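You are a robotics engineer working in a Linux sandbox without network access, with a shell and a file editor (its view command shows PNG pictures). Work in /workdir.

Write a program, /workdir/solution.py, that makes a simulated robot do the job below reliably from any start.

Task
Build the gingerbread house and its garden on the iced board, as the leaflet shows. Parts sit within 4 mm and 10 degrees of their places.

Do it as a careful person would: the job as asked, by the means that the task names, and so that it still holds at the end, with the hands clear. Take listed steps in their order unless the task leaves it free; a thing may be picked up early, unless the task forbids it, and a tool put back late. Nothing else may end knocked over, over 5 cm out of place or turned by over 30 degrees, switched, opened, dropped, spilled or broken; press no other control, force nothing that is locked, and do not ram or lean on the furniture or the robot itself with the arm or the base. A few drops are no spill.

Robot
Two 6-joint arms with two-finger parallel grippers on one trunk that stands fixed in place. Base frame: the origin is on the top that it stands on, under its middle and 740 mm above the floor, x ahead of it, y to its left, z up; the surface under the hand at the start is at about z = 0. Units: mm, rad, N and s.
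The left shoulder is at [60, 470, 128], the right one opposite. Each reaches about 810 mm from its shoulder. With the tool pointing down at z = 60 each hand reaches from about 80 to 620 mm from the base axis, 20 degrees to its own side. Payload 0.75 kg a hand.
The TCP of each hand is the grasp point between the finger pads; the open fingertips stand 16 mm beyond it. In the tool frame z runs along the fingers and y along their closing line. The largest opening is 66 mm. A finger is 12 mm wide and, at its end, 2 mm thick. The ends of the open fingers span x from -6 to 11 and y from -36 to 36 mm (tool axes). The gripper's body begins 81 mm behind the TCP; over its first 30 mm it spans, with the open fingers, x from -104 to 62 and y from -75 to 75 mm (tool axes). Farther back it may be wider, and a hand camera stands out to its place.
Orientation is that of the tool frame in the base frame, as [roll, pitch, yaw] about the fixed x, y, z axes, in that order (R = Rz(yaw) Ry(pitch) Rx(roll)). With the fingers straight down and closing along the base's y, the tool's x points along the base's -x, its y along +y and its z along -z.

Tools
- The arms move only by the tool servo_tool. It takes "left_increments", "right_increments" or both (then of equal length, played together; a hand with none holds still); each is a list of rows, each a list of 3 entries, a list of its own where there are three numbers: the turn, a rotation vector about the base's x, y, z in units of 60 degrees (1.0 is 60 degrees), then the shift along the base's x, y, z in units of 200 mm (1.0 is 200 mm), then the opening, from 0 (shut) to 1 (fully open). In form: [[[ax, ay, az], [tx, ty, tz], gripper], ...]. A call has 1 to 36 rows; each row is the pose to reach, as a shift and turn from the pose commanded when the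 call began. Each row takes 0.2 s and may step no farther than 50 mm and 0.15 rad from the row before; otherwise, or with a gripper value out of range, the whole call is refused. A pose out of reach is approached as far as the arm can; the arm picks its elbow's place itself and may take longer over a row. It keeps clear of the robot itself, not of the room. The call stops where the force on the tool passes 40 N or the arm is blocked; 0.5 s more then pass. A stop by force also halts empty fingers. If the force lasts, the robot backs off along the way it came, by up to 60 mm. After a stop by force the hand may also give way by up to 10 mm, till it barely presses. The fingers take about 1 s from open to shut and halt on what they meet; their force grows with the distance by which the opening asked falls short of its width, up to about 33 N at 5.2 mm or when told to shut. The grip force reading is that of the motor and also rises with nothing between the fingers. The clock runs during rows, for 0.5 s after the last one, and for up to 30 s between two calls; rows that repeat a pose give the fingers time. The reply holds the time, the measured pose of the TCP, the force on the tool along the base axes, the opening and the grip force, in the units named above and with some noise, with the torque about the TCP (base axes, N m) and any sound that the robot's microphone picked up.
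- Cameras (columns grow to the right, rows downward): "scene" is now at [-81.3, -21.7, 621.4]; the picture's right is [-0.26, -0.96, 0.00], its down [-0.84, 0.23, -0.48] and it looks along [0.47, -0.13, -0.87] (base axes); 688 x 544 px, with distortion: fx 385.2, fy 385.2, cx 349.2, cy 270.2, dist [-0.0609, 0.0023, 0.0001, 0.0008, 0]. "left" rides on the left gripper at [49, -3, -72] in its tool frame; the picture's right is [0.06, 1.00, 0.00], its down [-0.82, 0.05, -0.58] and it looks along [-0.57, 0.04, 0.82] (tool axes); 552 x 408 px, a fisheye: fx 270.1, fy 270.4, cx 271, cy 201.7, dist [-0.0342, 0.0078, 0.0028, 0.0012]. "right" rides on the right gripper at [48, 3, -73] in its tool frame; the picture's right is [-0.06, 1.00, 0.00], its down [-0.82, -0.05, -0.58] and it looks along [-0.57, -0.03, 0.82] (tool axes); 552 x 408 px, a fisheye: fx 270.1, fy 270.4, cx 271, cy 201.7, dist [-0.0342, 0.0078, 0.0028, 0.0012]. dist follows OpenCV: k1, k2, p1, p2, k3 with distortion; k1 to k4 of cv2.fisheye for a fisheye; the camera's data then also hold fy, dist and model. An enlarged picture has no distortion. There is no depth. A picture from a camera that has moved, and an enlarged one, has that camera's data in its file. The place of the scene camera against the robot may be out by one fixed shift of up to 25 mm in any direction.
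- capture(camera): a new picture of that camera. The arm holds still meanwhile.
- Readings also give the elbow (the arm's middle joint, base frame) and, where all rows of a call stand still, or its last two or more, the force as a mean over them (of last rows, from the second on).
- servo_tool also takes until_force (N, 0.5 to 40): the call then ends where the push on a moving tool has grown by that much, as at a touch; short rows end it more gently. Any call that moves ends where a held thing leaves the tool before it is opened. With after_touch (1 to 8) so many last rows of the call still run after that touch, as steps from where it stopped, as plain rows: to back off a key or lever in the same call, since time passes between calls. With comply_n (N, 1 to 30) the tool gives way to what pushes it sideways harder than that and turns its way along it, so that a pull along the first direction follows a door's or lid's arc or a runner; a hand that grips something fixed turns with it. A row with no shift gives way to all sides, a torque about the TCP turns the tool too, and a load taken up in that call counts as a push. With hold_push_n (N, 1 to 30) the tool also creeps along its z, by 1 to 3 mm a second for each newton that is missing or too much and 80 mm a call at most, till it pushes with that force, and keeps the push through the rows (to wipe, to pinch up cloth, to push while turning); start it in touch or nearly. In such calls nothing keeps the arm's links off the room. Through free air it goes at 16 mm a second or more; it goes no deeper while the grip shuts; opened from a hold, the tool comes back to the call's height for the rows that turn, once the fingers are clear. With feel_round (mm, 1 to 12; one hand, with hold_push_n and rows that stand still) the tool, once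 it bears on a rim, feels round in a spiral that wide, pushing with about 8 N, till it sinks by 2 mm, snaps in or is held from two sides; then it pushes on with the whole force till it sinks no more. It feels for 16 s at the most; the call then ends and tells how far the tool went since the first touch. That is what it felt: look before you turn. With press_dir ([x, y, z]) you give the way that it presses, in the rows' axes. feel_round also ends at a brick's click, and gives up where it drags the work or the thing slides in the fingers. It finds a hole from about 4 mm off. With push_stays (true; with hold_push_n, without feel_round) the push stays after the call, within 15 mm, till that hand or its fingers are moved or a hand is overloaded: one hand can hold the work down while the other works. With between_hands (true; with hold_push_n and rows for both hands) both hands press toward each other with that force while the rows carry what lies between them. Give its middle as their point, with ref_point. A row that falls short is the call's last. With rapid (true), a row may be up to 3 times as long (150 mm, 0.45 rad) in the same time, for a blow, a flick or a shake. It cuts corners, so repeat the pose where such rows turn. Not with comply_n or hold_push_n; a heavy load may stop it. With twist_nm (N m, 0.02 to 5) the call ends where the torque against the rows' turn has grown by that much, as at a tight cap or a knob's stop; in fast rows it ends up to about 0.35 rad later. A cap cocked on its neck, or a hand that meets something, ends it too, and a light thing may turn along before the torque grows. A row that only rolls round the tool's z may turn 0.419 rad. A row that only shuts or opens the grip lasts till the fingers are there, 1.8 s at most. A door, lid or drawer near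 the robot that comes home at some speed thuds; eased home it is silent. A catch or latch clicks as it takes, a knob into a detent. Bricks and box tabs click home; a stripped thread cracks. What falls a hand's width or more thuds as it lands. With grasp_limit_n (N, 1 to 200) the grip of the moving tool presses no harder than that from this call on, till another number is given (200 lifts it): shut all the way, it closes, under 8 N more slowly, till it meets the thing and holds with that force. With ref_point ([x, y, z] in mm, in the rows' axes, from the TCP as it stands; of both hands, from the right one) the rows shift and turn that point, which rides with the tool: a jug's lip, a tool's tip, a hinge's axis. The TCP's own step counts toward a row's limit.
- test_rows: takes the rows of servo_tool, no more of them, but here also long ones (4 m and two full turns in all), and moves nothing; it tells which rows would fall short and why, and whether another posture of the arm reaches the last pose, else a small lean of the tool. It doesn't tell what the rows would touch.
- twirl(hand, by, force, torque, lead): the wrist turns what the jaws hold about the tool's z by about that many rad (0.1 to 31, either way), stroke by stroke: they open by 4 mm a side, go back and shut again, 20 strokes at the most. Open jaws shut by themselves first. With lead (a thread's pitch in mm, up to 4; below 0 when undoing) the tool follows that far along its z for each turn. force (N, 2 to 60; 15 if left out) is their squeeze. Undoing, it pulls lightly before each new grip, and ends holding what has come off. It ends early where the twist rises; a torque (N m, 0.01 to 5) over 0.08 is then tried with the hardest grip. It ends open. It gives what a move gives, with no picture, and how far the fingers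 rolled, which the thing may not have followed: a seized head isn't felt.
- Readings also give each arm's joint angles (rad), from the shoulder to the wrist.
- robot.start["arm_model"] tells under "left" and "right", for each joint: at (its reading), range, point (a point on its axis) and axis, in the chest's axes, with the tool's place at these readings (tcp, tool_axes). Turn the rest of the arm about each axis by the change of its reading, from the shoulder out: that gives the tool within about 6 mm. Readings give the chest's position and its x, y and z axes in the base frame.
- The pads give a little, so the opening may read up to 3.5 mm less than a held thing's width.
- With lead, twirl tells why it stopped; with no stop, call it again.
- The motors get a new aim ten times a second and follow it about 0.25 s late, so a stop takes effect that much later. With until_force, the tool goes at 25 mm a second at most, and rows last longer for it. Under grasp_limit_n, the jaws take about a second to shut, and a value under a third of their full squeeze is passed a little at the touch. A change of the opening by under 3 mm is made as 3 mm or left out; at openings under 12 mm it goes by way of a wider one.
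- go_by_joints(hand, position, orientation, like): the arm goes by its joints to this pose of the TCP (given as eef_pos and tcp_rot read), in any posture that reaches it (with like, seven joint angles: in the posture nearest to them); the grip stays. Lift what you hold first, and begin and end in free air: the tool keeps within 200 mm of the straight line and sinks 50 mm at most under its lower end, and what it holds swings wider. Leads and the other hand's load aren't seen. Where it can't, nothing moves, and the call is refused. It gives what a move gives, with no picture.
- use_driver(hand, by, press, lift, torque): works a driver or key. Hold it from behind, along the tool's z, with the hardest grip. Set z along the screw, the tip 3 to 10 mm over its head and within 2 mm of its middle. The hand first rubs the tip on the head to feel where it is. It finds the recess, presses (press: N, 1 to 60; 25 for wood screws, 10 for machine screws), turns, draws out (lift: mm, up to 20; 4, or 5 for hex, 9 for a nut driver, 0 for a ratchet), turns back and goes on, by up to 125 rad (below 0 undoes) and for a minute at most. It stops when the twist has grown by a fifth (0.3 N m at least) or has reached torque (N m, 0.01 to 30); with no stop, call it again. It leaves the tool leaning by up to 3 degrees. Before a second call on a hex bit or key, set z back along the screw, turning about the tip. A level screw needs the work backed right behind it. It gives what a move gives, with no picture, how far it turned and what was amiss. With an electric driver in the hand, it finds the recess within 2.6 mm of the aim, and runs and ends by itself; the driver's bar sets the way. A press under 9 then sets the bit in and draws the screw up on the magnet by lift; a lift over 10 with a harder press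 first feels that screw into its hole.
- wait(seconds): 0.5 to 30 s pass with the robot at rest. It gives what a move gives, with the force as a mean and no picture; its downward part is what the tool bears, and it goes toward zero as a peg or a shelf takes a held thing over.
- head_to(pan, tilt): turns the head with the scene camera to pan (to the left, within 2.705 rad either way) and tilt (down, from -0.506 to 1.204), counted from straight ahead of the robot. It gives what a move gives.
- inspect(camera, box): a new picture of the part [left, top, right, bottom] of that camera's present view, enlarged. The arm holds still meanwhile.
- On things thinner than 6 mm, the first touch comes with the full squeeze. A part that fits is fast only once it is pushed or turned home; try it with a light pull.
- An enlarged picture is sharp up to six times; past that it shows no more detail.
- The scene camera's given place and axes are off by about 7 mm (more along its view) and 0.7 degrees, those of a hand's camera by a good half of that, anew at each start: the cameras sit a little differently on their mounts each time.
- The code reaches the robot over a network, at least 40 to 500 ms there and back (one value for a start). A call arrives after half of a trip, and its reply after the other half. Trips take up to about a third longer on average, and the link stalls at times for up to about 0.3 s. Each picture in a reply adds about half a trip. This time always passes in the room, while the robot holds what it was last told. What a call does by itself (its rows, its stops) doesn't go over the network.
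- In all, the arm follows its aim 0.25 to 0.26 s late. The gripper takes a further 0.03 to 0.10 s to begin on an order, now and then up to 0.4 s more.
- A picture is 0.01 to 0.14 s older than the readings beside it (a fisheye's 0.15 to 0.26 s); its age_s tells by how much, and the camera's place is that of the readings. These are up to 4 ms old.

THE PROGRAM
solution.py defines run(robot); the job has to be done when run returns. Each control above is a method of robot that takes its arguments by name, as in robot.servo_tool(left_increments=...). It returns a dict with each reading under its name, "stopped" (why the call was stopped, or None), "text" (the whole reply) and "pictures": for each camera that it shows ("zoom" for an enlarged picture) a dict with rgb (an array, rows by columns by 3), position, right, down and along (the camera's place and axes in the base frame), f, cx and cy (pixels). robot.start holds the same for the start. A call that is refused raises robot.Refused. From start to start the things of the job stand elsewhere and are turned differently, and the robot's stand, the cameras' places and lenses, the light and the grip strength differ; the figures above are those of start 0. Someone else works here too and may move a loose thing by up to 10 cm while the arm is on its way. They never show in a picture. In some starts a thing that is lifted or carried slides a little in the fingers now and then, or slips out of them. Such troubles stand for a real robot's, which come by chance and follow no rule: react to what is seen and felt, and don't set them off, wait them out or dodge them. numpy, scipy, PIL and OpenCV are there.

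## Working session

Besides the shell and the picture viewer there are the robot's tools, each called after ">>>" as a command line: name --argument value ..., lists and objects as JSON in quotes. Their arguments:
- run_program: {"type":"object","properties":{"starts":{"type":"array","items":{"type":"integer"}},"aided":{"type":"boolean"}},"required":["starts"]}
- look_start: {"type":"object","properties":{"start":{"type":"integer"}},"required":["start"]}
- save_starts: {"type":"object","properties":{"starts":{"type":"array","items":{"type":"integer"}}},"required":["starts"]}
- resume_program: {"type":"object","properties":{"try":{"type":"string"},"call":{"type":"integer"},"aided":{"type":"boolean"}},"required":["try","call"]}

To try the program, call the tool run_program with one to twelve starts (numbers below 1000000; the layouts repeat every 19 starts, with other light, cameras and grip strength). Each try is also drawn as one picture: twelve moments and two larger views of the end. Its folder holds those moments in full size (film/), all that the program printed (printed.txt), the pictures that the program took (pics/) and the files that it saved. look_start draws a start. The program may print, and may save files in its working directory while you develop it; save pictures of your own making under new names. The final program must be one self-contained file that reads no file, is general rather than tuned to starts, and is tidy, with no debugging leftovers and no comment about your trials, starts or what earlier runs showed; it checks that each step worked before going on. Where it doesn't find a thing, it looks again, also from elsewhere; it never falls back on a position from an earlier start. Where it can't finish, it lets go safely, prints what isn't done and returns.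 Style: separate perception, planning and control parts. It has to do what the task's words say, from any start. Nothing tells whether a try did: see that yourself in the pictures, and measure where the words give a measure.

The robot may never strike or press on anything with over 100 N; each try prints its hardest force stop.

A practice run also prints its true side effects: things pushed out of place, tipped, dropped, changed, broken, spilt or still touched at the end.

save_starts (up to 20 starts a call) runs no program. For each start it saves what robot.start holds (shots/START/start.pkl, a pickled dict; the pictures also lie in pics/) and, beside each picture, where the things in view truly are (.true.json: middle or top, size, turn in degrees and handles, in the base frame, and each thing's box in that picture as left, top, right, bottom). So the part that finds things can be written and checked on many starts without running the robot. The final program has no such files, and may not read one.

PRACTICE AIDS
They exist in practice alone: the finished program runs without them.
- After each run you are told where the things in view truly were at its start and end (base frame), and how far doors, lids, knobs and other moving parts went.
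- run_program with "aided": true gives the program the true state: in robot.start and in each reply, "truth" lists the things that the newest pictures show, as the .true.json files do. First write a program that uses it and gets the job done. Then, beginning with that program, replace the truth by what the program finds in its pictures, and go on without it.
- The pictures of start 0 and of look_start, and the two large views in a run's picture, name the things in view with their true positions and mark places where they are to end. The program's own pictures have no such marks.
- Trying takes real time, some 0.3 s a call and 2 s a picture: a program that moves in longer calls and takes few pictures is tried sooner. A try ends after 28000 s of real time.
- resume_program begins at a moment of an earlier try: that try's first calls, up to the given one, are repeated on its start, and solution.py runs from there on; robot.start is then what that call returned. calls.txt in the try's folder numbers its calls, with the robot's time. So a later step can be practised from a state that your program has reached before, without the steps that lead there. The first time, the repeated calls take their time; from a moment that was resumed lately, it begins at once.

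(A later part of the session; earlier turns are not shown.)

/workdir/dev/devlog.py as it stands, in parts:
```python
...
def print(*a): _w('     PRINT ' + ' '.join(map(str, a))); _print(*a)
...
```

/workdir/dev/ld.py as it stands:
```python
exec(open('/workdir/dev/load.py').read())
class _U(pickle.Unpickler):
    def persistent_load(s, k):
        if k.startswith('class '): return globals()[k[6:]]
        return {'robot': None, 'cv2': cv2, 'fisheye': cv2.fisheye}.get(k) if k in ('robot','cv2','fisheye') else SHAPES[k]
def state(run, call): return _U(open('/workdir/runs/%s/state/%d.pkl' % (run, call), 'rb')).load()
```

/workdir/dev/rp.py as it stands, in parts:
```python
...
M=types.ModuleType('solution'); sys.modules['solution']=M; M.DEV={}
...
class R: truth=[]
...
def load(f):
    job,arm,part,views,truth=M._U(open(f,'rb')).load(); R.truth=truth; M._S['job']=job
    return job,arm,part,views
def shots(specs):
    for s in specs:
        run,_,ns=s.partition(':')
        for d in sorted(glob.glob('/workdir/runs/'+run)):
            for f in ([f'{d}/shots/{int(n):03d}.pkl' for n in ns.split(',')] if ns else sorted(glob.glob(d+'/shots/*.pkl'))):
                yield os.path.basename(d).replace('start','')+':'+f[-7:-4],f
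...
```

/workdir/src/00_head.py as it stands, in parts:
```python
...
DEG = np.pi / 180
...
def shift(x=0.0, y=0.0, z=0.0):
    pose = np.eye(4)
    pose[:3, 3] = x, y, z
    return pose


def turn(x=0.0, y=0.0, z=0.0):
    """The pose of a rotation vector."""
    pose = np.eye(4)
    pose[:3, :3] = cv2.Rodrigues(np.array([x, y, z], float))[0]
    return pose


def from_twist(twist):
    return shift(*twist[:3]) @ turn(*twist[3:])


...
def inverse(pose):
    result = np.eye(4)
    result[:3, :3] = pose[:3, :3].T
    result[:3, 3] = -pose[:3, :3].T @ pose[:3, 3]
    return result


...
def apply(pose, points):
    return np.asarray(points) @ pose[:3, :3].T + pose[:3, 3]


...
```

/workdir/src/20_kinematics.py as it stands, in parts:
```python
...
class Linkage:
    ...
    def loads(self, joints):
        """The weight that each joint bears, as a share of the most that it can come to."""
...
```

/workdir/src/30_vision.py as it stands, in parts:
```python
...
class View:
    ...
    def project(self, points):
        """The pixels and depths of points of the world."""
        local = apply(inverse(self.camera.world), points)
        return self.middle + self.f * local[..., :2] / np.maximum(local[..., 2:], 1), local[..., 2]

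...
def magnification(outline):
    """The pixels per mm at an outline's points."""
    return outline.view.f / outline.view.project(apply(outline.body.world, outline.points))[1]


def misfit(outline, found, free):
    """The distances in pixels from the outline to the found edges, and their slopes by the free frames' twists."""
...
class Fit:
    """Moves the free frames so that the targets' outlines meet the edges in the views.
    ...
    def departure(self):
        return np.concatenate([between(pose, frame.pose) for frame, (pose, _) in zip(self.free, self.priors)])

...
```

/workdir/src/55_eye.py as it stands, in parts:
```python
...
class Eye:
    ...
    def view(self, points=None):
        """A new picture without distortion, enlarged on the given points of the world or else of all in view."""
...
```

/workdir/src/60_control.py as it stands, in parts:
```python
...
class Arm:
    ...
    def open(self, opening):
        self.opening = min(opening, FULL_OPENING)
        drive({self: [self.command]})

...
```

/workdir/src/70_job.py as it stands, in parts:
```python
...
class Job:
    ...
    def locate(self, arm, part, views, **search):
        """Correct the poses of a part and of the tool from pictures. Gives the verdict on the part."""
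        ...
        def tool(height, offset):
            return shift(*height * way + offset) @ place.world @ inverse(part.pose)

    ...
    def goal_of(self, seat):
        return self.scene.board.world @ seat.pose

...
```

```bash
cd /workdir; sed -n 1,290p src/70_job.py
```

```text
# ======================================================================================================================
# The job
# ======================================================================================================================

def misplacement(part, goal):
    """How far a part is from a goal, as a share of what the task allows."""
    twists = np.array([between(pose, part.world) for pose in goal @ symmetries(part.name)])
    distance = np.linalg.norm(part.centre - apply(goal, part.shape.centre))
    angle = np.linalg.norm(twists[:, 3:5] if is_round(part.name) else twists[:, 3:], axis=1).min()
    return max(distance / 4, angle / (10 * DEG))


class Job:
    TRIES, HOVER = 10, 13.0

    def __init__(self, robot):
        self.robot, self.scene, self.seats = robot, Scene(), leaflet_seats()
        self.arms = [Arm(robot, side) for side in ARM_SIDES]
        self.columns = [Thing("mast")] + [Thing("pedestal", shift(*arm.linkage.shoulder[:2])) for arm in self.arms]
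        self.head, self.clutter, self.advanced = None, np.zeros(Heights.SIZE, np.float32), 0
        self.tries = dict.fromkeys((seat.label for seat in self.seats), 0)

    # Getting ready

    def wake(self):
        """Bring the arms out of the scene camera's way, find the things, and learn the arms' errors."""
        for arm in self.arms:
            rise = np.linspace(0, max(245 - arm.tool.pose[2, 3], 0), 3)
            with contextlib.suppress(Setback):
                arm.follow([arm.linkage.raised(arm.joints, rise), [arm.home]], BRISK)
            arm.eye = Eye(self.robot, arm.side, arm.hand)
            self.scene.grippers += [arm.hand, *arm.fingers]
        for pan, tilt in ((0, 1.05), (0, 1.15), (-0.3, 1.05), (0.3, 1.05), (0, 0.9)):
            if self.scene.board.lost:
                self.robot.head_to(pan=pan, tilt=tilt)
                self.head = Eye(self.robot, "scene")
                self.scene.search(self.head, [self.scene.board])
        if self.scene.board.lost:
            raise Setback("the board isn't to be seen")
        self.scene.level(self.head)
        self.take_stock()
        for arm in self.arms:
            self.calibrate(arm)

    def calibrate(self, arm):
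        """Learn where the hand's camera sits from the fingers, and the arm's errors from the board."""
        for _ in range(14):
            if len(arm.model.sightings) < 6:
                with contextlib.suppress(Setback):
                    self.travel(arm, self.planner(arm).vantage(arm, self.scene.board.centre))
                    if not arm.eye.settled:
                        self.align_eye(arm)
                    if not self.take_bearings(arm):
                        self.take_stock()
        self.take_stock()
        if len(arm.model.sightings) < 3:
            raise Setback(f"the {arm.side} hand's camera doesn't find the board")

    def take_bearings(self, arm):
        """Let the arm's model learn from a picture of the board. Tells whether the board was seen."""
        arm.rest()
        board, arm.tool.doubt = self.scene.board, spread(15, 4)
        fit = Fit([arm.tool], [(arm.eye.view(board.points), [board])], self.scene.bodies)
        spans = np.array([0, 0, 0, 9, 9, 6]) / (1 + len(arm.model.sightings) / 2)
        seen = verdict(fit.scan(arm.eye.frame.world, spans).refine((20, 12, 8, 5, 3)), [board])
        if seen:
            fit.accept()
            arm.model.learn(arm.joints, arm.tool.pose, arm.tool.doubt)
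        LOG("calibrate", arm.side, seen, fit.departure() / np.repeat([1, DEG], 3), fit=fit)
        arm.correct(np.eye(4))
        return seen

    def align_eye(self, arm):
        arm.eye.frame.doubt = spread(3.5, 0.8)
        for opening in (20, 42, FULL_OPENING):
            arm.open(opening)
            arm.rest()
            ends = box((-15, 15), np.multiply(SIDES, opening / 2 + 18), (-22, 22), BLACK)[0]
            fit = Fit([arm.eye.frame], [(arm.eye.view(apply(arm.tool.pose, ends)), arm.fingers)], arm.fingers)
            if verdict(fit.seek(arm.eye.frame.world, (9, 9, 8, 0, 0, 0)), arm.fingers):
                fit.accept()
                arm.eye.settled = True
            else:
                fit.undo()
            LOG("align", arm.side, fit.departure() / np.repeat([1, DEG], 3), fit=fit)

    # Looking and moving

    def take_stock(self):
        """With the arms out of the way, check the known things, search for lost ones and map what else is about."""
        for arm in sorted(self.arms, key=self.check_cargo) * 3:
            if np.abs(arm.joints - arm.home).max() > 0.05:
                with contextlib.suppress(Setback):
                    self.travel(arm, arm.home)
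            self.check_cargo(arm)
        view = self.head.view()
        self.scene.review(self.head, view)
        self.clutter = Heights.of_clutter(Novelty(view, self.scene.bodies), self.columns)

    def check_cargo(self, arm):
        if arm.cargo and arm.width < 0.4 * arm.grasp.widths:
            self.scene.lose(arm.cargo)
            arm.cargo = None
        return arm.cargo is not None

    def hunt(self, name):
        """Search for the lost parts of a name, standing or fallen: with the scene camera, then with the hands' own."""
        parts, board = [part for part in self.scene.things if part.name == name and part.lost], self.scene.board
        around = apply(board.world, [(0, 160, 0), (-210, 110, 0), (210, 110, 0), (0, -60, 0)])
        self.scene.search(self.head, parts, fallen=True)
        for target in [place for part in parts for place in part.haunts[:1]] + list(around):
            if all(part.lost for part in parts):
                with contextlib.suppress(Setback):
                    eye = self.overlook(target).eye
                    for fallen in (False, True):
                        self.scene.search(eye, parts, fallen)
                self.take_stock()

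    def overlook(self, place):
        """Bring a hand's camera over a place, with the fingers out of its view. Gives the arm."""
        for arm in sorted(self.arms, key=lambda arm: np.linalg.norm(arm.linkage.shoulder - place)):
            if (joints := self.planner(arm).vantage(arm, place, (0.1, 0.3))) is not None:
                arm.opening = FULL_OPENING
                self.travel(arm, joints)
                self.sight(arm, place[None], [])
                return arm
        raise Setback("no hand can look there")

    def study(self, part):
        """Fix the pose of a part that may lie anyhow from two cameras. If they disagree, search again from above."""
        views = [self.head.view(surroundings(part.points, 25))]
        arm = self.overlook(part.centre)
        if not self.triangulate(arm, part, views):
            self.scene.lose(part)
            if self.scene.examine(arm.eye, part, part.haunts[0] + 14 * UP, fallen=True):
                self.triangulate(arm, part, views)
        self.take_stock()

    def triangulate(self, arm, part, views):
        """Fit a part to earlier views and to a new one from a hand. Tells whether they agree on it."""
        views = [*views, *self.sight(arm, surroundings(part.points, 7), [arm.eye])]
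        part.doubt_place(8, 6)
        LOG("shot", self, arm, part, views)
        fit = Fit([part, arm.tool], [(view, [part]) for view in views], self.scene.known)
        fit.seek(shift(*part.centre), (18, 18, 20, 0, 0, 0))
        LOG("study", part.name, fit.departure()[:6] / np.repeat([1, DEG], 3), to_twist(part.pose), fit=fit, part=part)
        agreed = False not in [verdict(fit, [part], view) for view in views]
        if not agreed:
            fit.undo()
        return agreed

    def planner(self, arm=None, without=None, planned=()):
        """A planner among the planned and known things but one; for one arm's moves, the other hand is among them."""
        bodies = [*self.columns, *planned, *(self.scene.bodies if arm else self.scene.known)]
        bodies = [body for body in bodies if body is not without and not (arm and body.rides_on(arm.tool))]
        return Planner(Heights(self.clutter, bodies), self.arms)

    def travel(self, arm, joints, descend=True):
        if joints is None:
            raise Setback("the place is out of reach")
        cargo = apply(arm.cargo.pose, skin(arm.cargo.name)) if arm.cargo else np.zeros((0, 3))
        legs = self.planner(arm).route(arm, arm.joints, joints, arm.opening or arm.width, cargo)
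        if legs is None and joints is arm.home:
            legs = [arm.linkage.raised(arm.joints, np.arange(0.0, 181, 20)), [joints]]
        if legs is None:
            arm.mishaps.append(joints)
            raise Setback("there is no free way")
        arm.follow(legs[:None if descend else 2], STEADY if arm.cargo else BRISK)

    def sight(self, arm, focus, eyes):
        """Pictures of some points, with the tool's pose and doubt as the arm's model gives them."""
        arm.rest()
        arm.correct(np.eye(4))
        arm.tool.doubt = arm.model.doubt(arm.joints) + spread(0.6, 0.15)
        return [eye.view(surroundings(focus, 18)) for eye in eyes]

    def sight_both(self, arm, focus):
        return self.sight(arm, focus, (arm.eye, self.head))

    def sight_board(self, arm, focus):
        """Pictures of some points by the board, from which the poses of the board and the tool are corrected.

        Where too little of the board shows, the parts on it count too.
        """
        board, views = self.scene.board, self.sight_both(arm, focus)
        members = self.scene.members(board)
        board.doubt_rest(1)
        fit = Fit([board, arm.tool], [(view, [board]) for view in views], self.scene.bodies).refine()
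        if not all(verdict(fit, [board], view) for view in views):
            fit.undo()
            fit = Fit([board, arm.tool], [(view, members) for view in views], self.scene.bodies).refine()
        LOG("  board", fit.departure()[:6] / np.repeat([1, DEG], 3), arm=arm, fit=fit)
        if verdict(fit, members) is False:
            fit.undo()
            raise Setback("the board isn't where it was")
        fit.accept()
        return views

    def locate(self, arm, part, views, **search):
        """Correct the poses of a part and of the tool from pictures. Gives the verdict on the part."""
        LOG("shot", self, arm, part, views)
        held = part.parent in [other.tool for other in self.arms]
        if held:
            carry = carry_twist(shift(*-PAD) @ part.pose)
            part.doubt = carry @ spread((1, 0.4, 1), 1 if part.name in BISCUITS else 2) @ carry.T
        else:
            part.doubt_rest(2)
        sights = [(view, [part] + arm.fingers * (view.mount is None)) for view in views]
        fit = Fit([part, arm.tool], sights, self.scene.bodies)
        fit.seek(part.parent.pose @ shift(*PAD), (16, 0, 16, 0, 12, 0), **search) if held else fit.refine()
        verdicts = [verdict(fit, [part], view) for view in views]
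        seen = any(verdicts) or (False if False in verdicts else None)
        LOG("locate", part.name, seen, fit.departure()[:6] / np.repeat([1, DEG], 3), arm=arm, fit=fit, part=part)
        fit.accept() if seen else fit.undo()
        arm.trust_look()
        return seen

    # Handling a part

    def take(self, arm, part, grasp, way):
        """Grip a part, coming from the side to which the way points."""
        arm.opening = opening = min(grasp.widths + 2 * FINGER_GAP, FULL_OPENING)
        self.travel(arm, arm.joints_for(shift(*way) @ part.world @ grasp.poses))
        if self.locate(arm, part, self.sight(arm, part.points, [arm.eye])) is False:
            arm.mishaps.append(arm.joints)
            if part.showing is None and part.parent is None:
                self.scene.lose(part)
            raise Setback(f"the {part.name} isn't where it was")
        tool = part.world @ grasp.poses
        arm.glide([shift(*way) @ tool, tool], SLOW)
        arm.settle(tool, shift(*PAD), (1.8, 1.3, 1.8))
        if np.linalg.norm(arm.miss(tool, shift(*PAD))[:3]) < 3.5:
            arm.shut(squeeze(part.name))
        LOG("gripped", part.name, arm.width, grasp.widths, arm.miss(tool, shift(*PAD)) / np.repeat([1, DEG], 3))
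        if abs(arm.width - grasp.widths + 0.5) > 2.5 + 0.05 * grasp.widths:
            arm.mishaps.append(arm.joints)
            arm.open(opening)
            arm.glide([shift(*way) @ arm.tool.pose], SLOW)
            raise Setback(f"the fingers missed the {part.name}")
        slide = arm.miss(tool, shift(*PAD)) * (1, 0, 1, 0, 1, 0)
        part.parent, part.pose = arm.tool, inverse(grasp.poses @ shift(*PAD) @ from_twist(slide) @ shift(*-PAD))
        arm.cargo, arm.grasp, arm.displays, part.haunts = part, grasp, 0, []

    def release(self, arm, way):
        arm.cargo = None
        arm.open(arm.grasp.widths + 2 * FINGER_GAP)
        arm.glide([shift(*way) @ arm.tool.pose], SLOW)

    def look_at_cargo(self, arm, goal, sight, **search):
        """Find how the cargo sits in the fingers. Tells whether it has slid since the last look."""
        part, before = arm.cargo, arm.cargo.pose
        if not self.check_cargo(arm):
            raise Setback(f"the {part.name} slipped out")
        views = sight(arm, np.r_[part.points, apply(goal, part.shape.points)])
        arm.tool.doubt = arm.tool.doubt + spread(0.015 * np.linalg.norm((goal - part.world)[:3, 3]), 0)
        if self.locate(arm, part, views, **search) is False:
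            raise Setback(f"the {part.name} isn't seen in the fingers")
        return np.abs(between(before, part.pose) / np.repeat([1, DEG], 3)).max() > 3

    def display(self, arm):
        """Show the cargo to the scene camera, in case it has slid far."""
        self.travel(arm, self.planner(arm).display(arm, self.head))
        self.look_at_cargo(arm, arm.cargo.world, self.sight_both, leans=(0, -22, 22, -44, 44),
                           shifts=((0, 0, 0), (0, 0, 18), (-18, 0, 9), (18, 0, 9)), margin=7)
        arm.displays += 1

    def set_down(self, arm, goal, aside, parent):
        """Carry the cargo over its goal, line it up by sight, lower it and let go."""
        part, way, sight = arm.cargo, way_out(goal), self.sight_board if parent else self.sight_both
        place, along = Frame(goal), aside @ goal[:3, 0] * goal[:3, 0]
        place.attach(parent)

        def tool(height, offset):
            return shift(*height * way + offset) @ place.world @ inverse(part.pose)

        for look in range(4):
            if look < 2:
                self.travel(arm, arm.joints_for(tool(self.HOVER, aside)), descend=look > 0)
            self.scene.suspect(apply(goal, part.shape.centre), part.shape.radius)
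            slid = self.look_at_cargo(arm, place.world, sight, margin=7 + 8 * arm.displays)
            if slid and (part.name in BISCUITS or np.isinf(self.planner(arm).costs(arm, place.world[None], arm.held))):
                raise Setback(f"the {part.name} has slid in the fingers")
            if look > 0 and arm.lower([tool(self.HOVER, along), tool(4.5, along), tool(0.6, along / 4)]):
                break
        else:
            arm.mishaps.append(arm.joints)
            raise Setback(f"the {part.name} didn't go home")
        part.parent, part.pose, part.showing = parent, place.pose, np.inf
```

```bash
cd /workdir; sed -n 290,530p src/70_job.py
```

```text
        part.parent, part.pose, part.showing = parent, place.pose, np.inf
        self.release(arm, arm.grasp.lifts * way)
        if self.locate(arm, part, sight(arm, part.points)) is False:
            raise Setback(f"the {part.name} didn't stay")
        LOG("placed", part.name, between(place.world, part.world) / np.repeat([1, DEG], 3))

    def hand_over(self, plan):
        giver, part = plan.arm, plan.arm.cargo
        self.travel(giver, giver.joints_for(plan.goal @ inverse(part.pose)))
        self.look_at_cargo(giver, plan.goal, self.sight_both)
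        self.take(plan.taker, part, plan.taking, -60 * (part.world @ plan.taking.poses)[:3, 2])
        self.release(giver, -60 * giver.tool.pose[:3, 2])

    def carry_out(self, part, plan, aside=np.zeros(3)):
        if not plan.arm:
            raise Setback(f"the {part.name} can't be brought there")
        arm, board = plan.arm, self.scene.board
        LOG("plan", part.name, arm.side, plan.kind, plan.cost, to_twist(plan.grasp.poses), plan.grasp.lifts)
        if not arm.cargo:
            part.source = part.world
            self.scene.confirm(self.head, part)
            if part.lost:
                raise Setback(f"the {part.name} has moved")
            way = way_out(part.world)
            self.take(arm, part, plan.grasp, plan.grasp.lifts * way)
            arm.glide([shift(*20 * way) @ arm.tool.pose], SLOW)
        if plan.kind == "hand":
            self.hand_over(plan)
        else:
            self.set_down(arm, plan.goal, board.pose[:3, :3] @ aside, board if plan.kind == "seat" else None)

    def holds(self, part, planner):
        """The ways in which each arm holds a part or could take it."""
        return {arm: arm.held for arm in self.arms if arm.cargo is part} or planner.holds(part)

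    def cargo(self):
        return [arm.cargo for arm in self.arms if arm.cargo]

    def attempt(self, label, action, *arguments):
        """Try an action, after a look at whatever is still in a hand, and take stock."""
        LOG("step", label, job=self)
        try:
            for arm in self.arms:
                if arm.cargo:
                    self.display(arm)
            action(*arguments)
        except Setback as setback:
            print(f"{label}: {setback}")
        self.take_stock()

    def stow(self, part, planned=()):
        """Put a part out of the way: a biscuit back where it came from, and else upright on a free place."""
        holds, planner = self.holds(part, self.planner(without=part)), self.planner(without=part, planned=planned)
        goals = part.source @ symmetries(part.name) if part.name in BISCUITS else planner.free_poses(part.name)
        self.carry_out(part, planner.direct(holds, goals, "top"))

    def lay_down(self, arm):
        """Without a look, lower the cargo onto a free place as it sits in the fingers, or back where it came from."""
        part, planner = arm.cargo, self.planner(arm)
        goals = np.r_[planner.free_poses(part.name, TOOL_DOWN @ part.pose), part.source @ symmetries(part.name)]
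        if (plan := planner.direct({arm: arm.held}, goals, "top")).arm:
            self.travel(arm, arm.joints_for(shift(z=30) @ plan.goal @ plan.grasp.poses))
            arm.glide([shift(z=3) @ plan.goal @ plan.grasp.poses], GENTLE, touching=True)
            self.scene.lose(part)
            self.release(arm, 60 * UP)

    # Bringing the board within reach

    def preview(self, distance):
        """The board, this far forward, with the tall parts on it."""
        board = Thing("board", self.scene.board.pose @ shift(y=distance))
        return [board] + [Thing(seat.name, seat.pose, board) for seat in self.seats if not is_low(seat.name)]

    def awkwardness(self, distance):
        """The greatest cost of reaching a low seat beside the house, with the board this far forward."""
        planned = self.preview(distance)
        planner = Planner(Heights(self.clutter, self.columns + planned), self.arms)
        return max(planner.direct({arm: grasps_of(seat.name) for arm in self.arms},
                                  planned[0].pose @ seat.pose @ symmetries(seat.name)[:2], "seat").cost
                   for seat in self.seats if is_low(seat.name))

    def advance(self):
        """How far the board has to go forward, short of racks and clutter, for all of its seats to be in reach."""
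        best = self.awkwardness(0), 0
        if best[0] > 2.5:
            racks = Heights(self.clutter, [thing for thing in self.scene.known if thing.name in RACK_LOADS])
            for distance in range(20, 181, 20):
                lead = apply(self.scene.board.pose, [(x, 115 + distance, 0) for x in np.linspace(-132, 132, 45)])
                if best[0] < 0.9 or not racks.is_bare(lead, 1).all():
                    break
                best = min(best, (self.awkwardness(distance), distance))
        return best[1]

    def make_way(self, distance):
        """Clear a part out of the board's way or, with none left there, push the board."""
        def is_ahead(part):
            across, along, _ = apply(inverse(self.scene.board.pose), part.points).T
            return ((np.abs(across) < 140) & (along > 0) & (along < distance + 160)).any()

        ahead = self.cargo() or [part for part in self.scene.known if part.name in LOOSE_PARTS and is_ahead(part)]
        if ahead:
            self.stow(ahead[0], self.preview(distance) + self.preview(distance + 60)[:1])
        else:
            self.push_board(distance)

    def brace(self, plan):
        """Set a hand down where a push on the board begins."""
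        if not plan.arm:
            raise Setback("the board can't be pushed")
        board, arm, handle, rise = self.scene.board, plan.arm, plan.grasp.poses, shift(z=plan.grasp.lifts)
        LOG("slide", plan.cost, arm.side, to_twist(handle))
        arm.opening = plan.grasp.widths + 2 * FINGER_GAP
        self.travel(arm, arm.joints_for(rise @ board.pose @ handle))
        self.sight_board(arm, apply(board.pose @ handle, [(-50, -50, 16), (50, 50, 16)]))
        arm.trust_look()
        arm.glide([rise @ board.pose @ handle, board.pose @ handle], SLOW)
        arm.settle(board.pose @ handle, shift(*PAD), (2, 2, 1.5))

    def push_board(self, distance):
        """Slide the board along its length with the fingertips, in one stroke, as each start jolts what is on it."""
        board, (pushes, lead), plans = self.scene.board, board_handles(distance > 0), []
        motion = shift(*distance * board.pose[:3, 1])
        load = [Thing(part.name, motion @ part.world) for part in self.scene.members(board)[1:]]
        after, end = Planner(Heights(self.clutter, self.columns + load), self.arms), motion @ board.pose @ shift(y=lead)
        for sides, handles in pushes.items():
            holds = {arm: handles._replace(costs=after.costs(arm, end[None], handles)[0])
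                     for arm in self.arms if arm.side in sides}
            plans.append(self.planner().direct(holds, board.pose[None], "push"))
        for plan in plans:
            self.brace(plan)
        glide_together({plan.arm: end @ plan.grasp.poses for plan in plans}, 2 * GENTLE)
        board.pose, board.showing, self.advanced = motion @ board.pose, np.inf, self.advanced + distance
        for plan in plans:
            plan.arm.glide([shift(z=rise) @ board.pose @ plan.grasp.poses for rise in (0, plan.grasp.lifts)], SLOW)

    # The leaflet's steps

    def goal_of(self, seat):
        return self.scene.board.world @ seat.pose

    def filler(self, seat, slack=1):
        """The part that sits in a seat, if one does."""
        return next((part for part in self.scene.known if part.name == seat.name and part not in self.cargo()
                     and misplacement(part, self.goal_of(seat)) < slack), None)

    def slack(self, seat):
        """A part has to sit well within its bounds at first. One that is built on or won't sit better is let be."""
        later = self.seats[self.seats.index(seat) + 1:]
        return 1.6 if self.tries[seat.label] >= 4 else 1 if any(self.tries[other.label] for other in later) else 0.8

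    def next_seat(self):
        """The first empty seat, or the first for the part in a hand."""
        names = [part.name for part in self.cargo()]
        return next((seat for seat in self.seats
                     if seat.name in (names or [seat.name]) and not self.filler(seat, self.slack(seat))), None)

    def spare_parts(self, seat):
        """The parts that could fill a seat. One that is in a hand or in the seat's way is the only choice."""
        seated = [self.filler(other, 1.6) for other in self.seats if other is not seat]
        parts = [part for part in self.scene.known if part.name == seat.name and part not in seated]
        place = apply(self.goal_of(seat), SHAPES[seat.name].centre)
        return self.cargo() or [part for part in parts if np.linalg.norm(part.centre - place) < 18] or parts

    def fill(self, seat):
        """Bring a part to a seat, or a stage nearer to it."""
        if self.scene.board.lost:
            raise Setback("the board isn't to be seen")
        if not self.cargo() and any(part.lost and part.name == seat.name for part in self.scene.things):
            self.hunt(seat.name)
        for part in self.spare_parts(seat):
            if part.haunts and part.parent is None:
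                self.study(part)
        options = []
        for part in self.spare_parts(seat):
            planner = self.planner(without=part)
            holds = self.holds(part, planner)
            plan = planner.plan(seat.name, holds, self.goal_of(seat))
            options.append((part, planner.rescue(part, holds) if part.haunts and not plan.arm else plan))
        if not options:
            raise Setback(f"no {seat.name} is to be seen")
        self.carry_out(*min(options, key=lambda option: option[1].cost), seat.aside)

    def build(self):
        """Fill the seats in their order, until all are filled or one has had all of its tries."""
        while (seat := self.next_seat()) and self.tries[seat.label] < self.TRIES:
            self.tries[seat.label] += 1
            self.attempt(seat.label, self.fill, seat)

    def check_work(self):
        """Look closely at all that is on the board."""
        for thing in self.scene.group(self.scene.board):
            thing.showing = np.inf
        self.take_stock()

    def let_go(self):
        """Put down whatever is still in a hand."""
        for part in self.cargo() * 2:
            if part in self.cargo():
                self.attempt(part.name, self.stow, part)
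        for arm in self.arms:
            if arm.cargo:
                with contextlib.suppress(Setback):
                    self.lay_down(arm)
                self.take_stock()

    def finish(self):
        self.check_work()
        self.build()
        self.let_go()

    def do(self):
        self.wake()
        for _ in range(self.TRIES):
            if not self.scene.board.lost and (distance := self.advance()):
                self.attempt("board", self.make_way, distance)
            else:
                break
        self.build()
        self.finish()
        if self.advanced > 40:
            self.attempt("board", self.push_board, 25 - self.advanced)
            self.finish()

    def report(self):
        missing = [seat.label for seat in self.seats if not self.filler(seat)]
        print("Not done: " + ", ".join(missing) if missing else "The house and its garden are built.")


def run(robot):
    job = Job(robot)
    try:
        job.do()
    except Setback as setback:
        print(f"Can't begin: {setback}")
    job.report()
```

```bash
cd /workdir; cat dev/chk.py dev/rel.py dev/rp.py dev/depth.py; ls runs | tail -30
```

```text
# chk.py <run glob>: errors of the last true poses against the seats, and a montage of the end pictures
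import sys, glob, pickle, numpy as np, cv2, re
sys.path.insert(0, '/workdir')
src = ''.join(open(f).read() for f in sorted(glob.glob('/workdir/src/[0-9]*.py'))); exec(src)
ims = []
for run in sorted(glob.glob('/workdir/runs/' + sys.argv[1])):
    T = []
    try:
        f = open(run + '/truth.pkl', 'rb')
        while True: T.append(pickle.load(f))
    except (EOFError, FileNotFoundError): pass
    out = []
    for seat in leaflet_seats() if T else []:
        for n, things in T[::-1]:
            b = [t for t in things if 'board' in t['name']]
            if not b: continue
            B = shift(*b[0]['centre'][:2]) @ turn(z=b[0]['yaw'] * DEG)
            c = apply(B @ seat.pose, SHAPES[seat.name].centre)
            near = [t for t in things if t['name'].endswith(seat.name) and np.linalg.norm(t['centre'] - c) < 20]
            if near:
                e = (near[0]['centre'] - c); out.append((np.linalg.norm(e - (0, 0, .7)), near[0]['tilt'], seat.label)); break
        else: out += [(99, 0, seat.label)] * ('yellow' not in seat.name and 'green' not in seat.name)
    if out: print(run.split('/')[-1], ' | '.join('%s %.1f' % (l, e) for e, t, l in sorted(out)[::-1][:4]), 'tilt', max(t for e, t, l in out if 'roof' not in l))
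    im = cv2.imread(run + '/film.png'); 
    log = open(run + '/calls.txt').read()
    pics = sorted(glob.glob(run + '/pics/*_zoom.png'), key=lambda p: int(p.split('/')[-1].split('_')[0]))[-40:]
    def score(p):
        h = cv2.cvtColor(cv2.imread(p), cv2.COLOR_BGR2HSV); m = (h[..., 0] > 92) & (h[..., 0] < 115) & (h[..., 1] > 35) & (h[..., 2] > 110)
        edge = m[:4].any() or m[-4:].any() or m[:, :4].mean() > .02 or m[:, -4:].mean() > .02
        return (not edge) * (m.mean() > .06)
    p = next((p for p in pics[::-1] if score(p)), pics[-1]); im = cv2.imread(p); im = cv2.resize(im, (380, int(380 * im.shape[0] / im.shape[1])), interpolation=cv2.INTER_AREA)
    tile = np.zeros((400, 380, 3), np.uint8); tile[:min(400, len(im))] = im[:400]
    cv2.putText(tile, run.split('start')[-1] + ' ' + p.split('/')[-1][:3], (4, 18), 0, .6, (0, 255, 255), 2); ims.append(tile)
ims += [ims[0] * 0] * (-len(ims) % 4)
cv2.imwrite('/workdir/v/a.png', np.vstack([np.hstack(ims[i:i + 4]) for i in range(0, len(ims), 4)]))
# rel.py glob name : true pose relative to the seat around each release
exec(open('/workdir/dev/ld.py').read())
import sys,glob,re
np.set_printoptions(precision=1,suppress=True,linewidth=200)
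name=sys.argv[2]
for run in sorted(glob.glob('/workdir/runs/'+sys.argv[1])):
    T={}; f=open(run+'/truth.pkl','rb')
    try:
        while True: n,t=pickle.load(f); T[n]=t
    except EOFError: pass
    for l in open(run+'/log.txt'):
        if m:=re.match(r' *\d+ c(\d+) step (.*)',l): label=m.group(2).strip()
        if m:=re.match(r' *\d+ c(\d+) plan (.*?) (left|right) (\w+) [\d.]+ \[(.*?)\]',l): G=from_twist(np.array(m.group(5).split(),float)); kind=m.group(4)
        if m:=re.match(r' *\d+ c(\d+) lowered (.*?) \[(.*?)\]',l): c=int(m.group(1)); low=np.array(m.group(3).split(),float)
        if (m:=re.match(r' *\d+ c(\d+) placed (.*?) \[(.*?)\]',l)) and m.group(2)==name and kind=='seat':
            seat=next(s for s in leaflet_seats() if s.label==label); out=[]
            for n in (c,c+1,c+2):
                b=[t for t in T.get(n,[]) if 'board' in t['name']]
                if not b: out.append('-'); continue
                S=shift(*b[0]['centre'][:2])@turn(z=b[0]['yaw']*DEG)@seat.pose; P=[apply(inverse(S),t['centre'])-SHAPES[name].centre for t in T[n] if t['name'].endswith(name)]
                P=[p for p in P if np.linalg.norm(p)<25]; out.append(str(P[0].round(0).astype(int)) if P else '-')
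            print(run[-3:],label[:5],'tilt %2.0f'%np.degrees(np.arccos(min(-G[2,2],1))),'close.y %.1f'%abs(G[1,1]),'low',low[:3],*out,'seen',np.array(m.group(3).split(),float)[:3])
"""replay locate on saved shots: python dev/rp.py mode run[:n,n] ..."""
import sys, glob, os, types, pickle
src=''.join(open(f).read() for f in sorted(glob.glob('/workdir/src/[0-9]*.py')))+open('/workdir/dev/devlog.py').read()
M=types.ModuleType('solution'); sys.modules['solution']=M; M.DEV={}
exec(compile(src,'solution','exec'),M.__dict__); globals().update({k:v for k,v in M.__dict__.items() if not k.startswith('__') and k!='print'})
last={}
def LOG(tag,*a,fit=None,**k):
    last[tag.strip()]=(a,fit)
M.LOG=LOG
class R: truth=[]
M._S['robot']=R
def load(f):
    job,arm,part,views,truth=M._U(open(f,'rb')).load(); R.truth=truth; M._S['job']=job
    return job,arm,part,views
def shots(specs):
    for s in specs:
        run,_,ns=s.partition(':')
        for d in sorted(glob.glob('/workdir/runs/'+run)):
            for f in ([f'{d}/shots/{int(n):03d}.pkl' for n in ns.split(',')] if ns else sorted(glob.glob(d+'/shots/*.pkl'))):
                yield os.path.basename(d).replace('start','')+':'+f[-7:-4],f
def mont(ims,sc=0.75):
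    ims=[cv2.resize(im,None,fx=sc,fy=sc,interpolation=cv2.INTER_AREA) for im in ims]; rows=[[]]
    for im in ims:
        if sum(i.shape[1] for i in rows[-1])+im.shape[1]>1560 and rows[-1]: rows.append([])
        rows[-1].append(im)
    rows=[np.hstack(r) for r in rows]; W=max(r.shape[1] for r in rows)
    cv2.imwrite('/workdir/v/a.png',np.vstack([np.pad(r,((0,0),(0,W-r.shape[1]),(0,0))) for r in rows]))
def pic(fit,name):
    im=np.hstack([M._draw(fit,v) for v,_ in fit.sights]); cv2.putText(im,name,(4,22),0,.8,(0,255,255),2); return im
U=np.repeat([1,DEG],3)
if __name__=='__main__':
    mode=sys.argv[1]; ims=[]; shares=[]
    for name,f in shots(sys.argv[2:]):
        job,arm,part,views=load(f); held=part.parent in [a.tool for a in job.arms]; p0=part.pose.copy()
        seen=job.locate(arm,part,views); fit=last['locate'][1]
        sup=[fit.support(part,v) for v in views]; dep=last['locate'][0][2]
        shares.append([m/max(s,1) if s>=20 else np.nan for m,s in sup]+[np.nan]*(2-len(sup)))
        odd=seen is not True or np.abs(dep[:3]).max()>2.2 or np.nanmin(shares[-1])<0.65
        if mode!='odd' or odd: print(name,part.name,'held' if held else 'rest',seen,dep,last.pop('seek',[['']])[0][0],' '.join('%d/%d'%s for s in sup),M._true(part))
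        if mode=='pic': ims.append(pic(fit,name))
    print('n',len(shares),'quantiles',np.nanpercentile(shares,[2,10,50],axis=0).T.round(2).tolist())
    if ims: mont(ims)
import sys; sys.argv=sys.argv[:1]+sys.argv[1:]
from rp import *
import collections, multiprocessing as mp
def one(a):
    name,f=a
    try: job,arm,part,views=load(f)
    except ValueError: return
    if len(views)<2 or not isinstance(arm,M.Arm) or part.name not in ('roof','window gable','door gable','wall','chimney','tree'): return
    held=part.parent in [a.tool for a in job.arms]
    if held or part.parent is not job.scene.board: return
    if not job.locate(arm,part,views): return
    v=views[1]; c0=part.centre; part.doubt_place(15,1.0)
    fit=Fit([part],[(v,[part])],job.scene.bodies).refine((5,3,3))
    eye=v.camera.world[:3,3]; met=fit.support(part)
    if met[0]<120: return
    return name[:6],part.name,100*(np.linalg.norm(part.centre-eye)/np.linalg.norm(c0-eye)-1),met[0]
if __name__=='__main__':
    with mp.Pool(6) as p: Rs=[r for r in p.map(one,list(shots(sys.argv[1:])),8) if r]
    for k in (1,0):
        D=collections.defaultdict(list)
        for r in Rs: D[r[k]].append(r[2])
        for n,v in D.items(): print(n,len(v),'%.2f +- %.2f'%(np.mean(v),np.std(v)),end=' | ')
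        print()
    print([(r[0],round(r[2],2)) for r in Rs if r[1]=='roof'])
025_start60
025_start61
025_start62
025_start63
025_start64
025_start65
026_start75
026_start76
026_start77
026_start78
026_start79
026_start80
026_start81
026_start82
026_start83
026_start84
026_start85
026_start86
027_start87
027_start88
027_start89
027_start90
027_start91
027_start92
027_start93
027_start94
027_start95
027_start96
027_start97
027_start98
```

```bash
cd /workdir; python dev/chk.py '027_*'; python dev/rel.py '027_*' roof; cat dev/devlog.py
```

```text
027_start87 chimney 3.0 | snowman 2.7 | right roof 1.7 | right tree 1.5 tilt 0
027_start88 right roof 3.5 | left roof 1.8 | left fence 1.8 | door gable 1.7 tilt 1
027_start89 snowman 2.4 | chimney 2.2 | man 1.7 | left wall 1.0 tilt 0
027_start90 right red gumdrop 1.7 | door gable 1.5 | window gable 1.4 | left wall 1.3 tilt 0
027_start91 door gable 2.0 | right roof 2.0 | left roof 1.9 | right fence 1.6 tilt 0
027_start92 left roof 3.5 | snowman 1.5 | man 1.4 | chimney 1.4 tilt 0
027_start93 right roof 3.2 | snowman 2.3 | right tree 2.2 | door gable 1.8 tilt 0
027_start94 right tree 2.2 | left tree 2.2 | snowman 2.0 | left wall 1.7 tilt 0
027_start95 door gable 2.0 | right roof 1.6 | left roof 1.5 | snowman 1.5 tilt 0
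027_start96 right roof 2.1 | window gable 1.5 | right tree 1.4 | left red gumdrop 1.2 tilt 0
027_start97 right roof 2.3 | left tree 2.2 | left fence 1.8 | left red gumdrop 1.8 tilt 0
027_start98 snowman 3.6 | left red gumdrop 1.8 | right fence 1.8 | right roof 1.8 tilt 0
t87 left  tilt 26 close.y 1.0 low [-1.6 -0.3 -0.1] [-4  1  1] [0 5 0] [0 5 0] seen [0.3 4.9 0.6]
t87 left  tilt 37 close.y 1.0 low [-2.8 -0.7  1.4] [-5  0  2] [0 0 0] [0 0 0] seen [ 0.3 -0.5  0.5]
t87 right tilt 49 close.y 0.5 low [-0.9 -0.1 -0.5] [-2 -1  0] [ 1 -1  1] [ 1 -1  1] seen [ 0.3 -1.1  0.6]
t88 left  tilt 24 close.y 1.0 low [-1.5 -1.1 -1.4] [0 2 0] [0 1 0] [0 1 0] seen [-0.1 -1.6  0.3]
t88 right tilt 37 close.y 1.0 low [ 1.   0.3 -0.9] [-2 -1  0] [ 1 -4  1] [ 1 -3  1] seen [ 0.7 -3.9  0.6]
t88 right tilt 37 close.y 1.0 low [-0.3 -0.  -0.2] [-3 -1  2] [ 1 -3  0] [ 1 -2  1] seen [ 0.9 -3.2  0.8]
t89 left  tilt 14 close.y 0.8 low [ 0.8  0.  -0.4] [-2  0  0] [ 0 -1  0] [ 0 -1  0] seen [-0.5  0.4  0.9]
t89 right tilt 47 close.y 1.0 low [-0.4  0.2  0.4] [-2  0  1] [0 0 0] [0 0 0] seen [ 0.2 -0.8  0. ]
t90 left  tilt 26 close.y 1.0 low [-0.6  0.4  0.3] [-3  2  1] [0 1 0] [0 1 0] seen [0.4 1.1 0.4]
t90 right tilt 23 close.y 1.0 low [-1.4  0.9 -0.3] [-3  0  1] [ 0 -2  0] [ 0 -1  0] seen [ 0.4 -0.3  0.4]
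t91 left  tilt 11 close.y 1.0 low [-1.1 -0.8 -0.8] [-1  1  1] [0 2 0] [0 2 0] seen [-0.5 -1.9  0.7]
t91 right tilt 34 close.y 1.0 low [-0.7 -0.4  0.6] [-1  0  1] [ 0 -2  0] [ 0 -1  0] seen [0.1 0.8 0.1]
t92 left  tilt 14 close.y 1.0 low [ 0.6  0.7 -1. ] [-2  2  1] [1 5 0] [1 3 0] seen [1.  3.1 0.9]
t92 right tilt 26 close.y 1.0 low [-0.2  0.2  0.3] [-2  0  1] [-1  1 -1] [0 1 0] seen [-0.3  0.5  0.2]
t93 left  tilt 26 close.y 1.0 low [0.3 0.  0.1] [-2  0  0] [0 0 0] [0 0 0] seen [0.3 0.1 0.7]
t93 right tilt 37 close.y 1.0 low [ 0.4 -0.6 -0.2] [-2 -3  2] [ 1 -3  0] [ 1 -3  0] seen [ 0.4 -2.   0.5]
t94 left  tilt 26 close.y 1.0 low [-1.2 -1.9  1.1] [-3 -2  2] [ 1 -1  0] [ 1 -1  0] seen [ 0.7 -0.3  0.9]
t94 right tilt 34 close.y 1.0 low [ 0.1  0.2 -0.2] [-1 -1  1] [ 0 -1  0] [ 0 -1  0] seen [-0.  -1.3  0.2]
t95 left  tilt 24 close.y 1.0 low [ 1.1  0.3 -0.3] [-2 -1  1] [1 0 1] [1 0 1] seen [0.7 0.1 0.5]
t95 right tilt 25 close.y 1.0 low [ 0.8 -0.5  0.2] [-2  1  2] [-1  1 -1] [-1  1 -1] seen [0.3 0.6 0.1]
t96 left  tilt 23 close.y 1.0 low [-0.3  0.3 -0.4] [-2  1  1] [1 0 0] [1 0 0] seen [0.8 0.4 0.8]
t96 right tilt 25 close.y 1.0 low [ 0.6  0.3 -0.4] [-2 -1  2] [ 0 -1  0] [ 0 -1  0] seen [ 0.2 -1.1  0.1]
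t97 left  tilt 11 close.y 1.0 low [ 1.4 -0.2 -0. ] [0 1 2] [0 1 0] [0 1 0] seen [0.4 0.7 0.4]
t97 right tilt 49 close.y 0.5 low [-0.1 -0.7 -0.9] [-5 -2  1] [ 0 -3  0] [ 0 -3  0] seen [ 0.8 -2.2  0.3]
t98 left  tilt 25 close.y 1.0 low [ 0.4 -0.2 -0.3] [-2  1  1] [0 1 0] [0 1 0] seen [0.2 1.6 0.4]
t98 right tilt 23 close.y 1.0 low [ 1.6  0.4 -0. ] [0 0 0] [ 1 -1  1] [ 1 -1  1] seen [ 0.5 -0.1  0.7]


import time as _time, pickle as _pickle, os as _os, traceback as _tb
np.set_printoptions(suppress=True, linewidth=220, precision=1)
_S = dict(n=0, t0=_time.time(), robot=None, steps=0)
def _fmt(a):
    if isinstance(a, (float, np.floating)): return '%.2f' % a
    return str(a)
def _w(line):
    with open('log.txt', 'a') as f: f.write(line + '\n')
def _draw(fit, view):
    im = np.ascontiguousarray(view.rgb[:, :, ::-1].astype(np.uint8))
    for o, found, w in fit.matches:
        if o.view is view:
            px = view.project(apply(o.body.world, o.points))[0]; e = misfit(o, found, [])[0] - fit.swellings.get(o[:2], 0)
            for p, ee, ww in zip(px, e, w):
                c = (0, 255, 0) if ww > 0 and abs(ee) < max(1.5, 0.6 * view.f / view.project(o.body.centre)[1]) else (0, 160, 255) if ww > 0 else (255, 0, 255)
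                cv2.circle(im, (int(p[0] * 8), int(p[1] * 8)), 8, c, -1, cv2.LINE_AA, 3)
    return cv2.resize(im, (int(im.shape[1] * 544 / im.shape[0]), 544))
def _true(part):
    T = _S['robot'].truth; job = _S.get('job')
    b = [t for t in T if 'board' in t['name']]; c = [t for t in T if t['name'].endswith(part.name) or part.name + ' ' in t['name']]
    if b and job: _S['off'] = np.r_[np.array(b[0]['centre'])[:2] - job.scene.board.centre[:2], 0]
    if not c or 'off' not in _S: return ''
    t = min(c, key=lambda t: np.linalg.norm(np.array(t['centre']) - part.centre - _S['off']))
    e = (part.centre + _S['off'] - t['centre']) @ part.world[:3, :3]
    return ' ERR %s tilt %.0f/%s' % (e.round(1), np.degrees(np.arccos(min(part.world[2, 2], 1))), t['tilt'])
def LOG(tag, *a, fit=None, arm=None, job=None, part=None):
    R = _S['robot']
    if tag == 'move':
        with open('moves.pkl', 'ab') as f: _pickle.dump((R.n, *a), f)
        return
    if tag == 'shot':
        _os.makedirs('shots', exist_ok=True)
        with open('shots/%03d.pkl' % (_S['n'] + 1), 'wb') as f: _P(f).dump((*a, R.truth))
        return
    line = '%4d c%d %s ' % (_time.time() - _S['t0'], R.n, tag) + ' '.join(map(_fmt, a))
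    if arm is not None: line += ' corr ' + str(between(arm.model.tool(arm.joints), arm.tool.pose) / np.repeat([1, DEG], 3))
    if fit is not None:
        _S['n'] += 1
        line += ' #%d ' % _S['n'] + ' | '.join(' '.join('%d/%d' % fit.support(t, v) for t in ts[:4]) for v, ts in fit.sights)
        _os.makedirs('fits', exist_ok=True)
        cv2.imwrite('fits/%03d.jpg' % _S['n'], np.hstack([_draw(fit, v) for v, _ in fit.sights]), [1, 85])
    if part is not None and R.truth: line += _true(part)
    if job is not None:
        _S['job'] = job
        _S['steps'] += 1
        _os.makedirs('state', exist_ok=True)
        with open('state/%d.pkl' % R.n, 'wb') as f: _P(f).dump(job)
        if _S['steps'] > DEV.get('steps', 999): _w(line); raise _Done
    _w(line)
class _Done(Exception): pass
class _P(_pickle.Pickler):
    def persistent_id(s, o):
        if o is _S['robot']: return 'robot'
        if isinstance(o, Shape): return next(k for k, v in SHAPES.items() if v is o)
        if isinstance(o, type) and globals().get(o.__name__) is o: return 'class ' + o.__name__
        if o is cv2: return 'cv2'
        if o is cv2.fisheye: return 'fisheye'
    def reducer_override(s, o):
        if isinstance(o, View): return View, (dict(f=o.f, cx=o.middle[0], cy=o.middle[1], rgb=o.rgb.astype(np.uint8)), o.camera, o.cast, o.mount)
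        if isinstance(o, np.ndarray) and o.shape == tuple(Heights.SIZE) and o.dtype == np.float32: return np.asarray, (o.astype(np.int16), np.dtype('float32'))
        return NotImplemented
_vi = View.__init__
def _vi2(s, p, c, cast, m=None): _vi(s, p, c, cast, m); s.cast = cast
View.__init__ = _vi2
class _U(_pickle.Unpickler):
    def persistent_load(s, k):
        if k.startswith('class '): return globals()[k[6:]]
        return {'robot': _S['robot'], 'cv2': cv2, 'fisheye': cv2.fisheye}.get(k) or SHAPES[k]
class _Robot:
    def __init__(s, r): s.r = r; s.n = DEV.get('call', 0); s.start = r.start; s.Refused = r.Refused; s.spent = 0; s.truth = {}
    def drop(s, k):
        key = next(key for key in k if key.endswith('increments')); rows = k[key]; job = _S.get('job')
        arm = job and next(a for a in job.arms if key.startswith(a.side))
        if not (arm and arm.cargo and arm.opening == 0 and len(rows) > 2): return None
        rng = _S.setdefault('rng', np.random.default_rng(int(abs(s.start['left_eef_pos'][0] * 1000 + s.start['right_eef_pos'][1] * 77)) + s.n))
        fate = _S.setdefault('fate', {}); part = arm.cargo
        if id(part) not in fate: fate[id(part)] = int(rng.integers(2, 30)) if rng.random() < DEV['drop'](part.name) else 1e9
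        at = fate[id(part)]; fate[id(part)] -= len(rows)
        if at >= len(rows): return None
        fate[id(part)] = 1e9; wide = min((arm.width + 14) / 66, 1)
        rows = rows[:at] + [[r[0], r[1], wide] for r in (rows[at:] + rows[-1:] * 2)[:2]]
        s.r.servo_tool(**{key: rows}); r = s.r.servo_tool(**{key: [[[0, 0, 0], [0, 0, 0], wide]] * 2 + [[[0, 0, 0], [0, 0, 0], 0]]}); s.n += 2
        _w('     c%d DROP %s at %s' % (s.n, part.name, r[arm.side + '_eef_pos']))
        return dict(r, stopped='dropped for a test')
    def __getattr__(s, name):
        def call(**k):
            t = _time.time()
            if name == 'servo_tool' and DEV.get('drop') and (r := s.drop(k)): return r
            try: r = getattr(s.r, name)(**k)
            finally: s.n += 1; s.spent += _time.time() - t
            extra = [l for l in r['text'].split('\n') if not l.startswith(('left', 'right', 'time_s', 'chest', 'head pan')) and name in ('servo_tool', 'go_by_joints') and l.strip()]
            if r.get('stopped') or extra: _w('     c%d !! %s %s' % (s.n, r.get('stopped'), ' / '.join(extra)[:300]))
            if 'truth' in r:
                s.truth = r['truth']
                with open('truth.pkl', 'ab') as f: _pickle.dump((s.n, r['truth']), f)
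            return r
        return call
_run, _print = run, print
def print(*a): _w('     PRINT ' + ' '.join(map(str, a))); _print(*a)
def run(robot):
    R = _S['robot'] = _Robot(robot)
    try:
        if 'resume' in DEV:
            job = _U(open('/workdir/runs/%s/state/%d.pkl' % (DEV['resume'], DEV['call']), 'rb')).load()
            DEV.get('then', lambda job: print(job.build()))(job)
        else: DEV.get('run', _run)(R)
    except _Done: pass
    except Exception: _w(_tb.format_exc()); raise
    finally: print('real %.0f s, robot calls %.0f s, cpu %.0f s' % (_time.time() - _S['t0'], R.spent, _time.process_time()))
```

```bash
cd /workdir/dev; cat > hov.py <<'EOF'
# hov.py variant globs : error of the held part at hover, replayed
import sys
from rp import *
import collections, multiprocessing as mp
variant=sys.argv[1]
def truerr(job,part):
    T=R.truth; b=[t for t in T if 'board' in t['name']]; c=[t for t in T if t['name'].endswith(part.name)]
    if not b or not c: return None
    B=shift(*b[0]['centre'][:2])@turn(z=b[0]['yaw']*DEG); mine=apply(inverse(job.scene.board.world),part.centre)
    P=[apply(inverse(B),t['centre']) for t in c]; p=min(P,key=lambda p:np.linalg.norm(p-mine))
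    return mine-p
def one(a):
    name,f=a
    try: job,arm,part,views=load(f)
    except ValueError: return
    if len(views)<2 or not isinstance(arm,M.Arm): return
    if part.parent is not arm.tool: return
    d=min(np.linalg.norm(part.centre-apply(job.goal_of(s),part.shape.centre)) for s in job.seats if s.name==part.name)
    if d>25: return
    if not (part.name in NAMES): return
    e0=truerr(job,part)
    if e0 is None: return
    st=pickle.dumps((part.pose,part.doubt,arm.tool.pose,arm.tool.doubt)); out=[e0]
    for v in VARS:
        part.pose,part.doubt,arm.tool.pose,arm.tool.doubt=pickle.loads(st)
        with v():
            job.locate(arm,part,views)
        out.append(truerr(job,part))
    return name,part.name,np.array(out)
import contextlib
@contextlib.contextmanager
def plain(): yield
def scaled(sd):
    @contextlib.contextmanager
    def cm():
        old=M.Fit.step
        def step(self, scale):
            self.weight = np.linalg.inv(block_diag(*(frame.doubt for frame in self.free)))
            pull, means = -self.weight @ self.departure(), {}
            for outline, found, sureness in self.matches:
                errors, slopes = misfit(outline, found, self.free)
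                weights = sureness / (1 + ((errors - self.swellings.get(outline[:2], 0)) / scale) ** 2) ** 2
                weights /= max(self.EDGE_NOISE, scale) ** 2
                px=outline.view.project(apply(outline.body.world,outline.points))[0]
                N=np.c_[np.ones(len(px)),((px-px.mean(0))*outline.normals).sum(1)]
                A=(N*weights[:,None]).T@N+np.diag([max(0.8, 0.3 * magnification(outline).mean()) ** -2, sd**-2])
                S=np.linalg.solve(A,(N*weights[:,None]).T)
                means[outline[:2]] = S[0] @ errors, S[0] @ slopes
                weighted = (slopes - N@(S @ slopes)) * weights[:, None]
                self.weight += weighted.T @ slopes
                pull += weighted.T @ errors
            twists = np.linalg.solve(self.weight, pull)
            self.swellings = {key: error - slopes @ twists for key, (error, slopes) in means.items()}
            for frame, twist in zip(self.free, twists.reshape(-1, 6)):
                frame.pose = frame.pose @ from_twist(twist)
        M.Fit.step=step
        try: yield
        finally: M.Fit.step=old
    return cm
NAMES=variant.split(',')
VARS=[plain,scaled(0.004),scaled(0.015)]
if __name__=='__main__':
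    with mp.Pool(2) as p: Rs=[r for r in p.map(one,list(shots(sys.argv[2:])),8) if r]
    pickle.dump(Rs,open('/tmp/hov.pkl','wb'))
    np.set_printoptions(precision=2)
    for n in NAMES:
        E=np.array([r[2] for r in Rs if r[1]==n])
        if len(E): print(n,len(E)); [print('  mean',E[:,k].mean(0),'sd',E[:,k].std(0),'max',np.abs(E[:,k]).max(0)) for k in range(E.shape[1])]
EOF
time python hov.py roof '027_*' '026_*'
```

```text
roof 52
  mean [ 0.27 -0.09 -1.1 ] sd [0.73 0.59 0.82] max [1.9  1.8  2.51]
  mean [-0.04  0.71 -1.08] sd [0.61 1.07 0.82] max [1.65 2.58 2.77]
  mean [-0.08  0.18 -0.29] sd [0.58 0.76 0.67] max [1.52 1.72 2.29]
  mean [-0.09 -0.09  0.17] sd [0.57 0.58 0.55] max [1.34 1.46 1.51]
real	3m1.707s
user	5m51.528s
sys	0m5.712s
```

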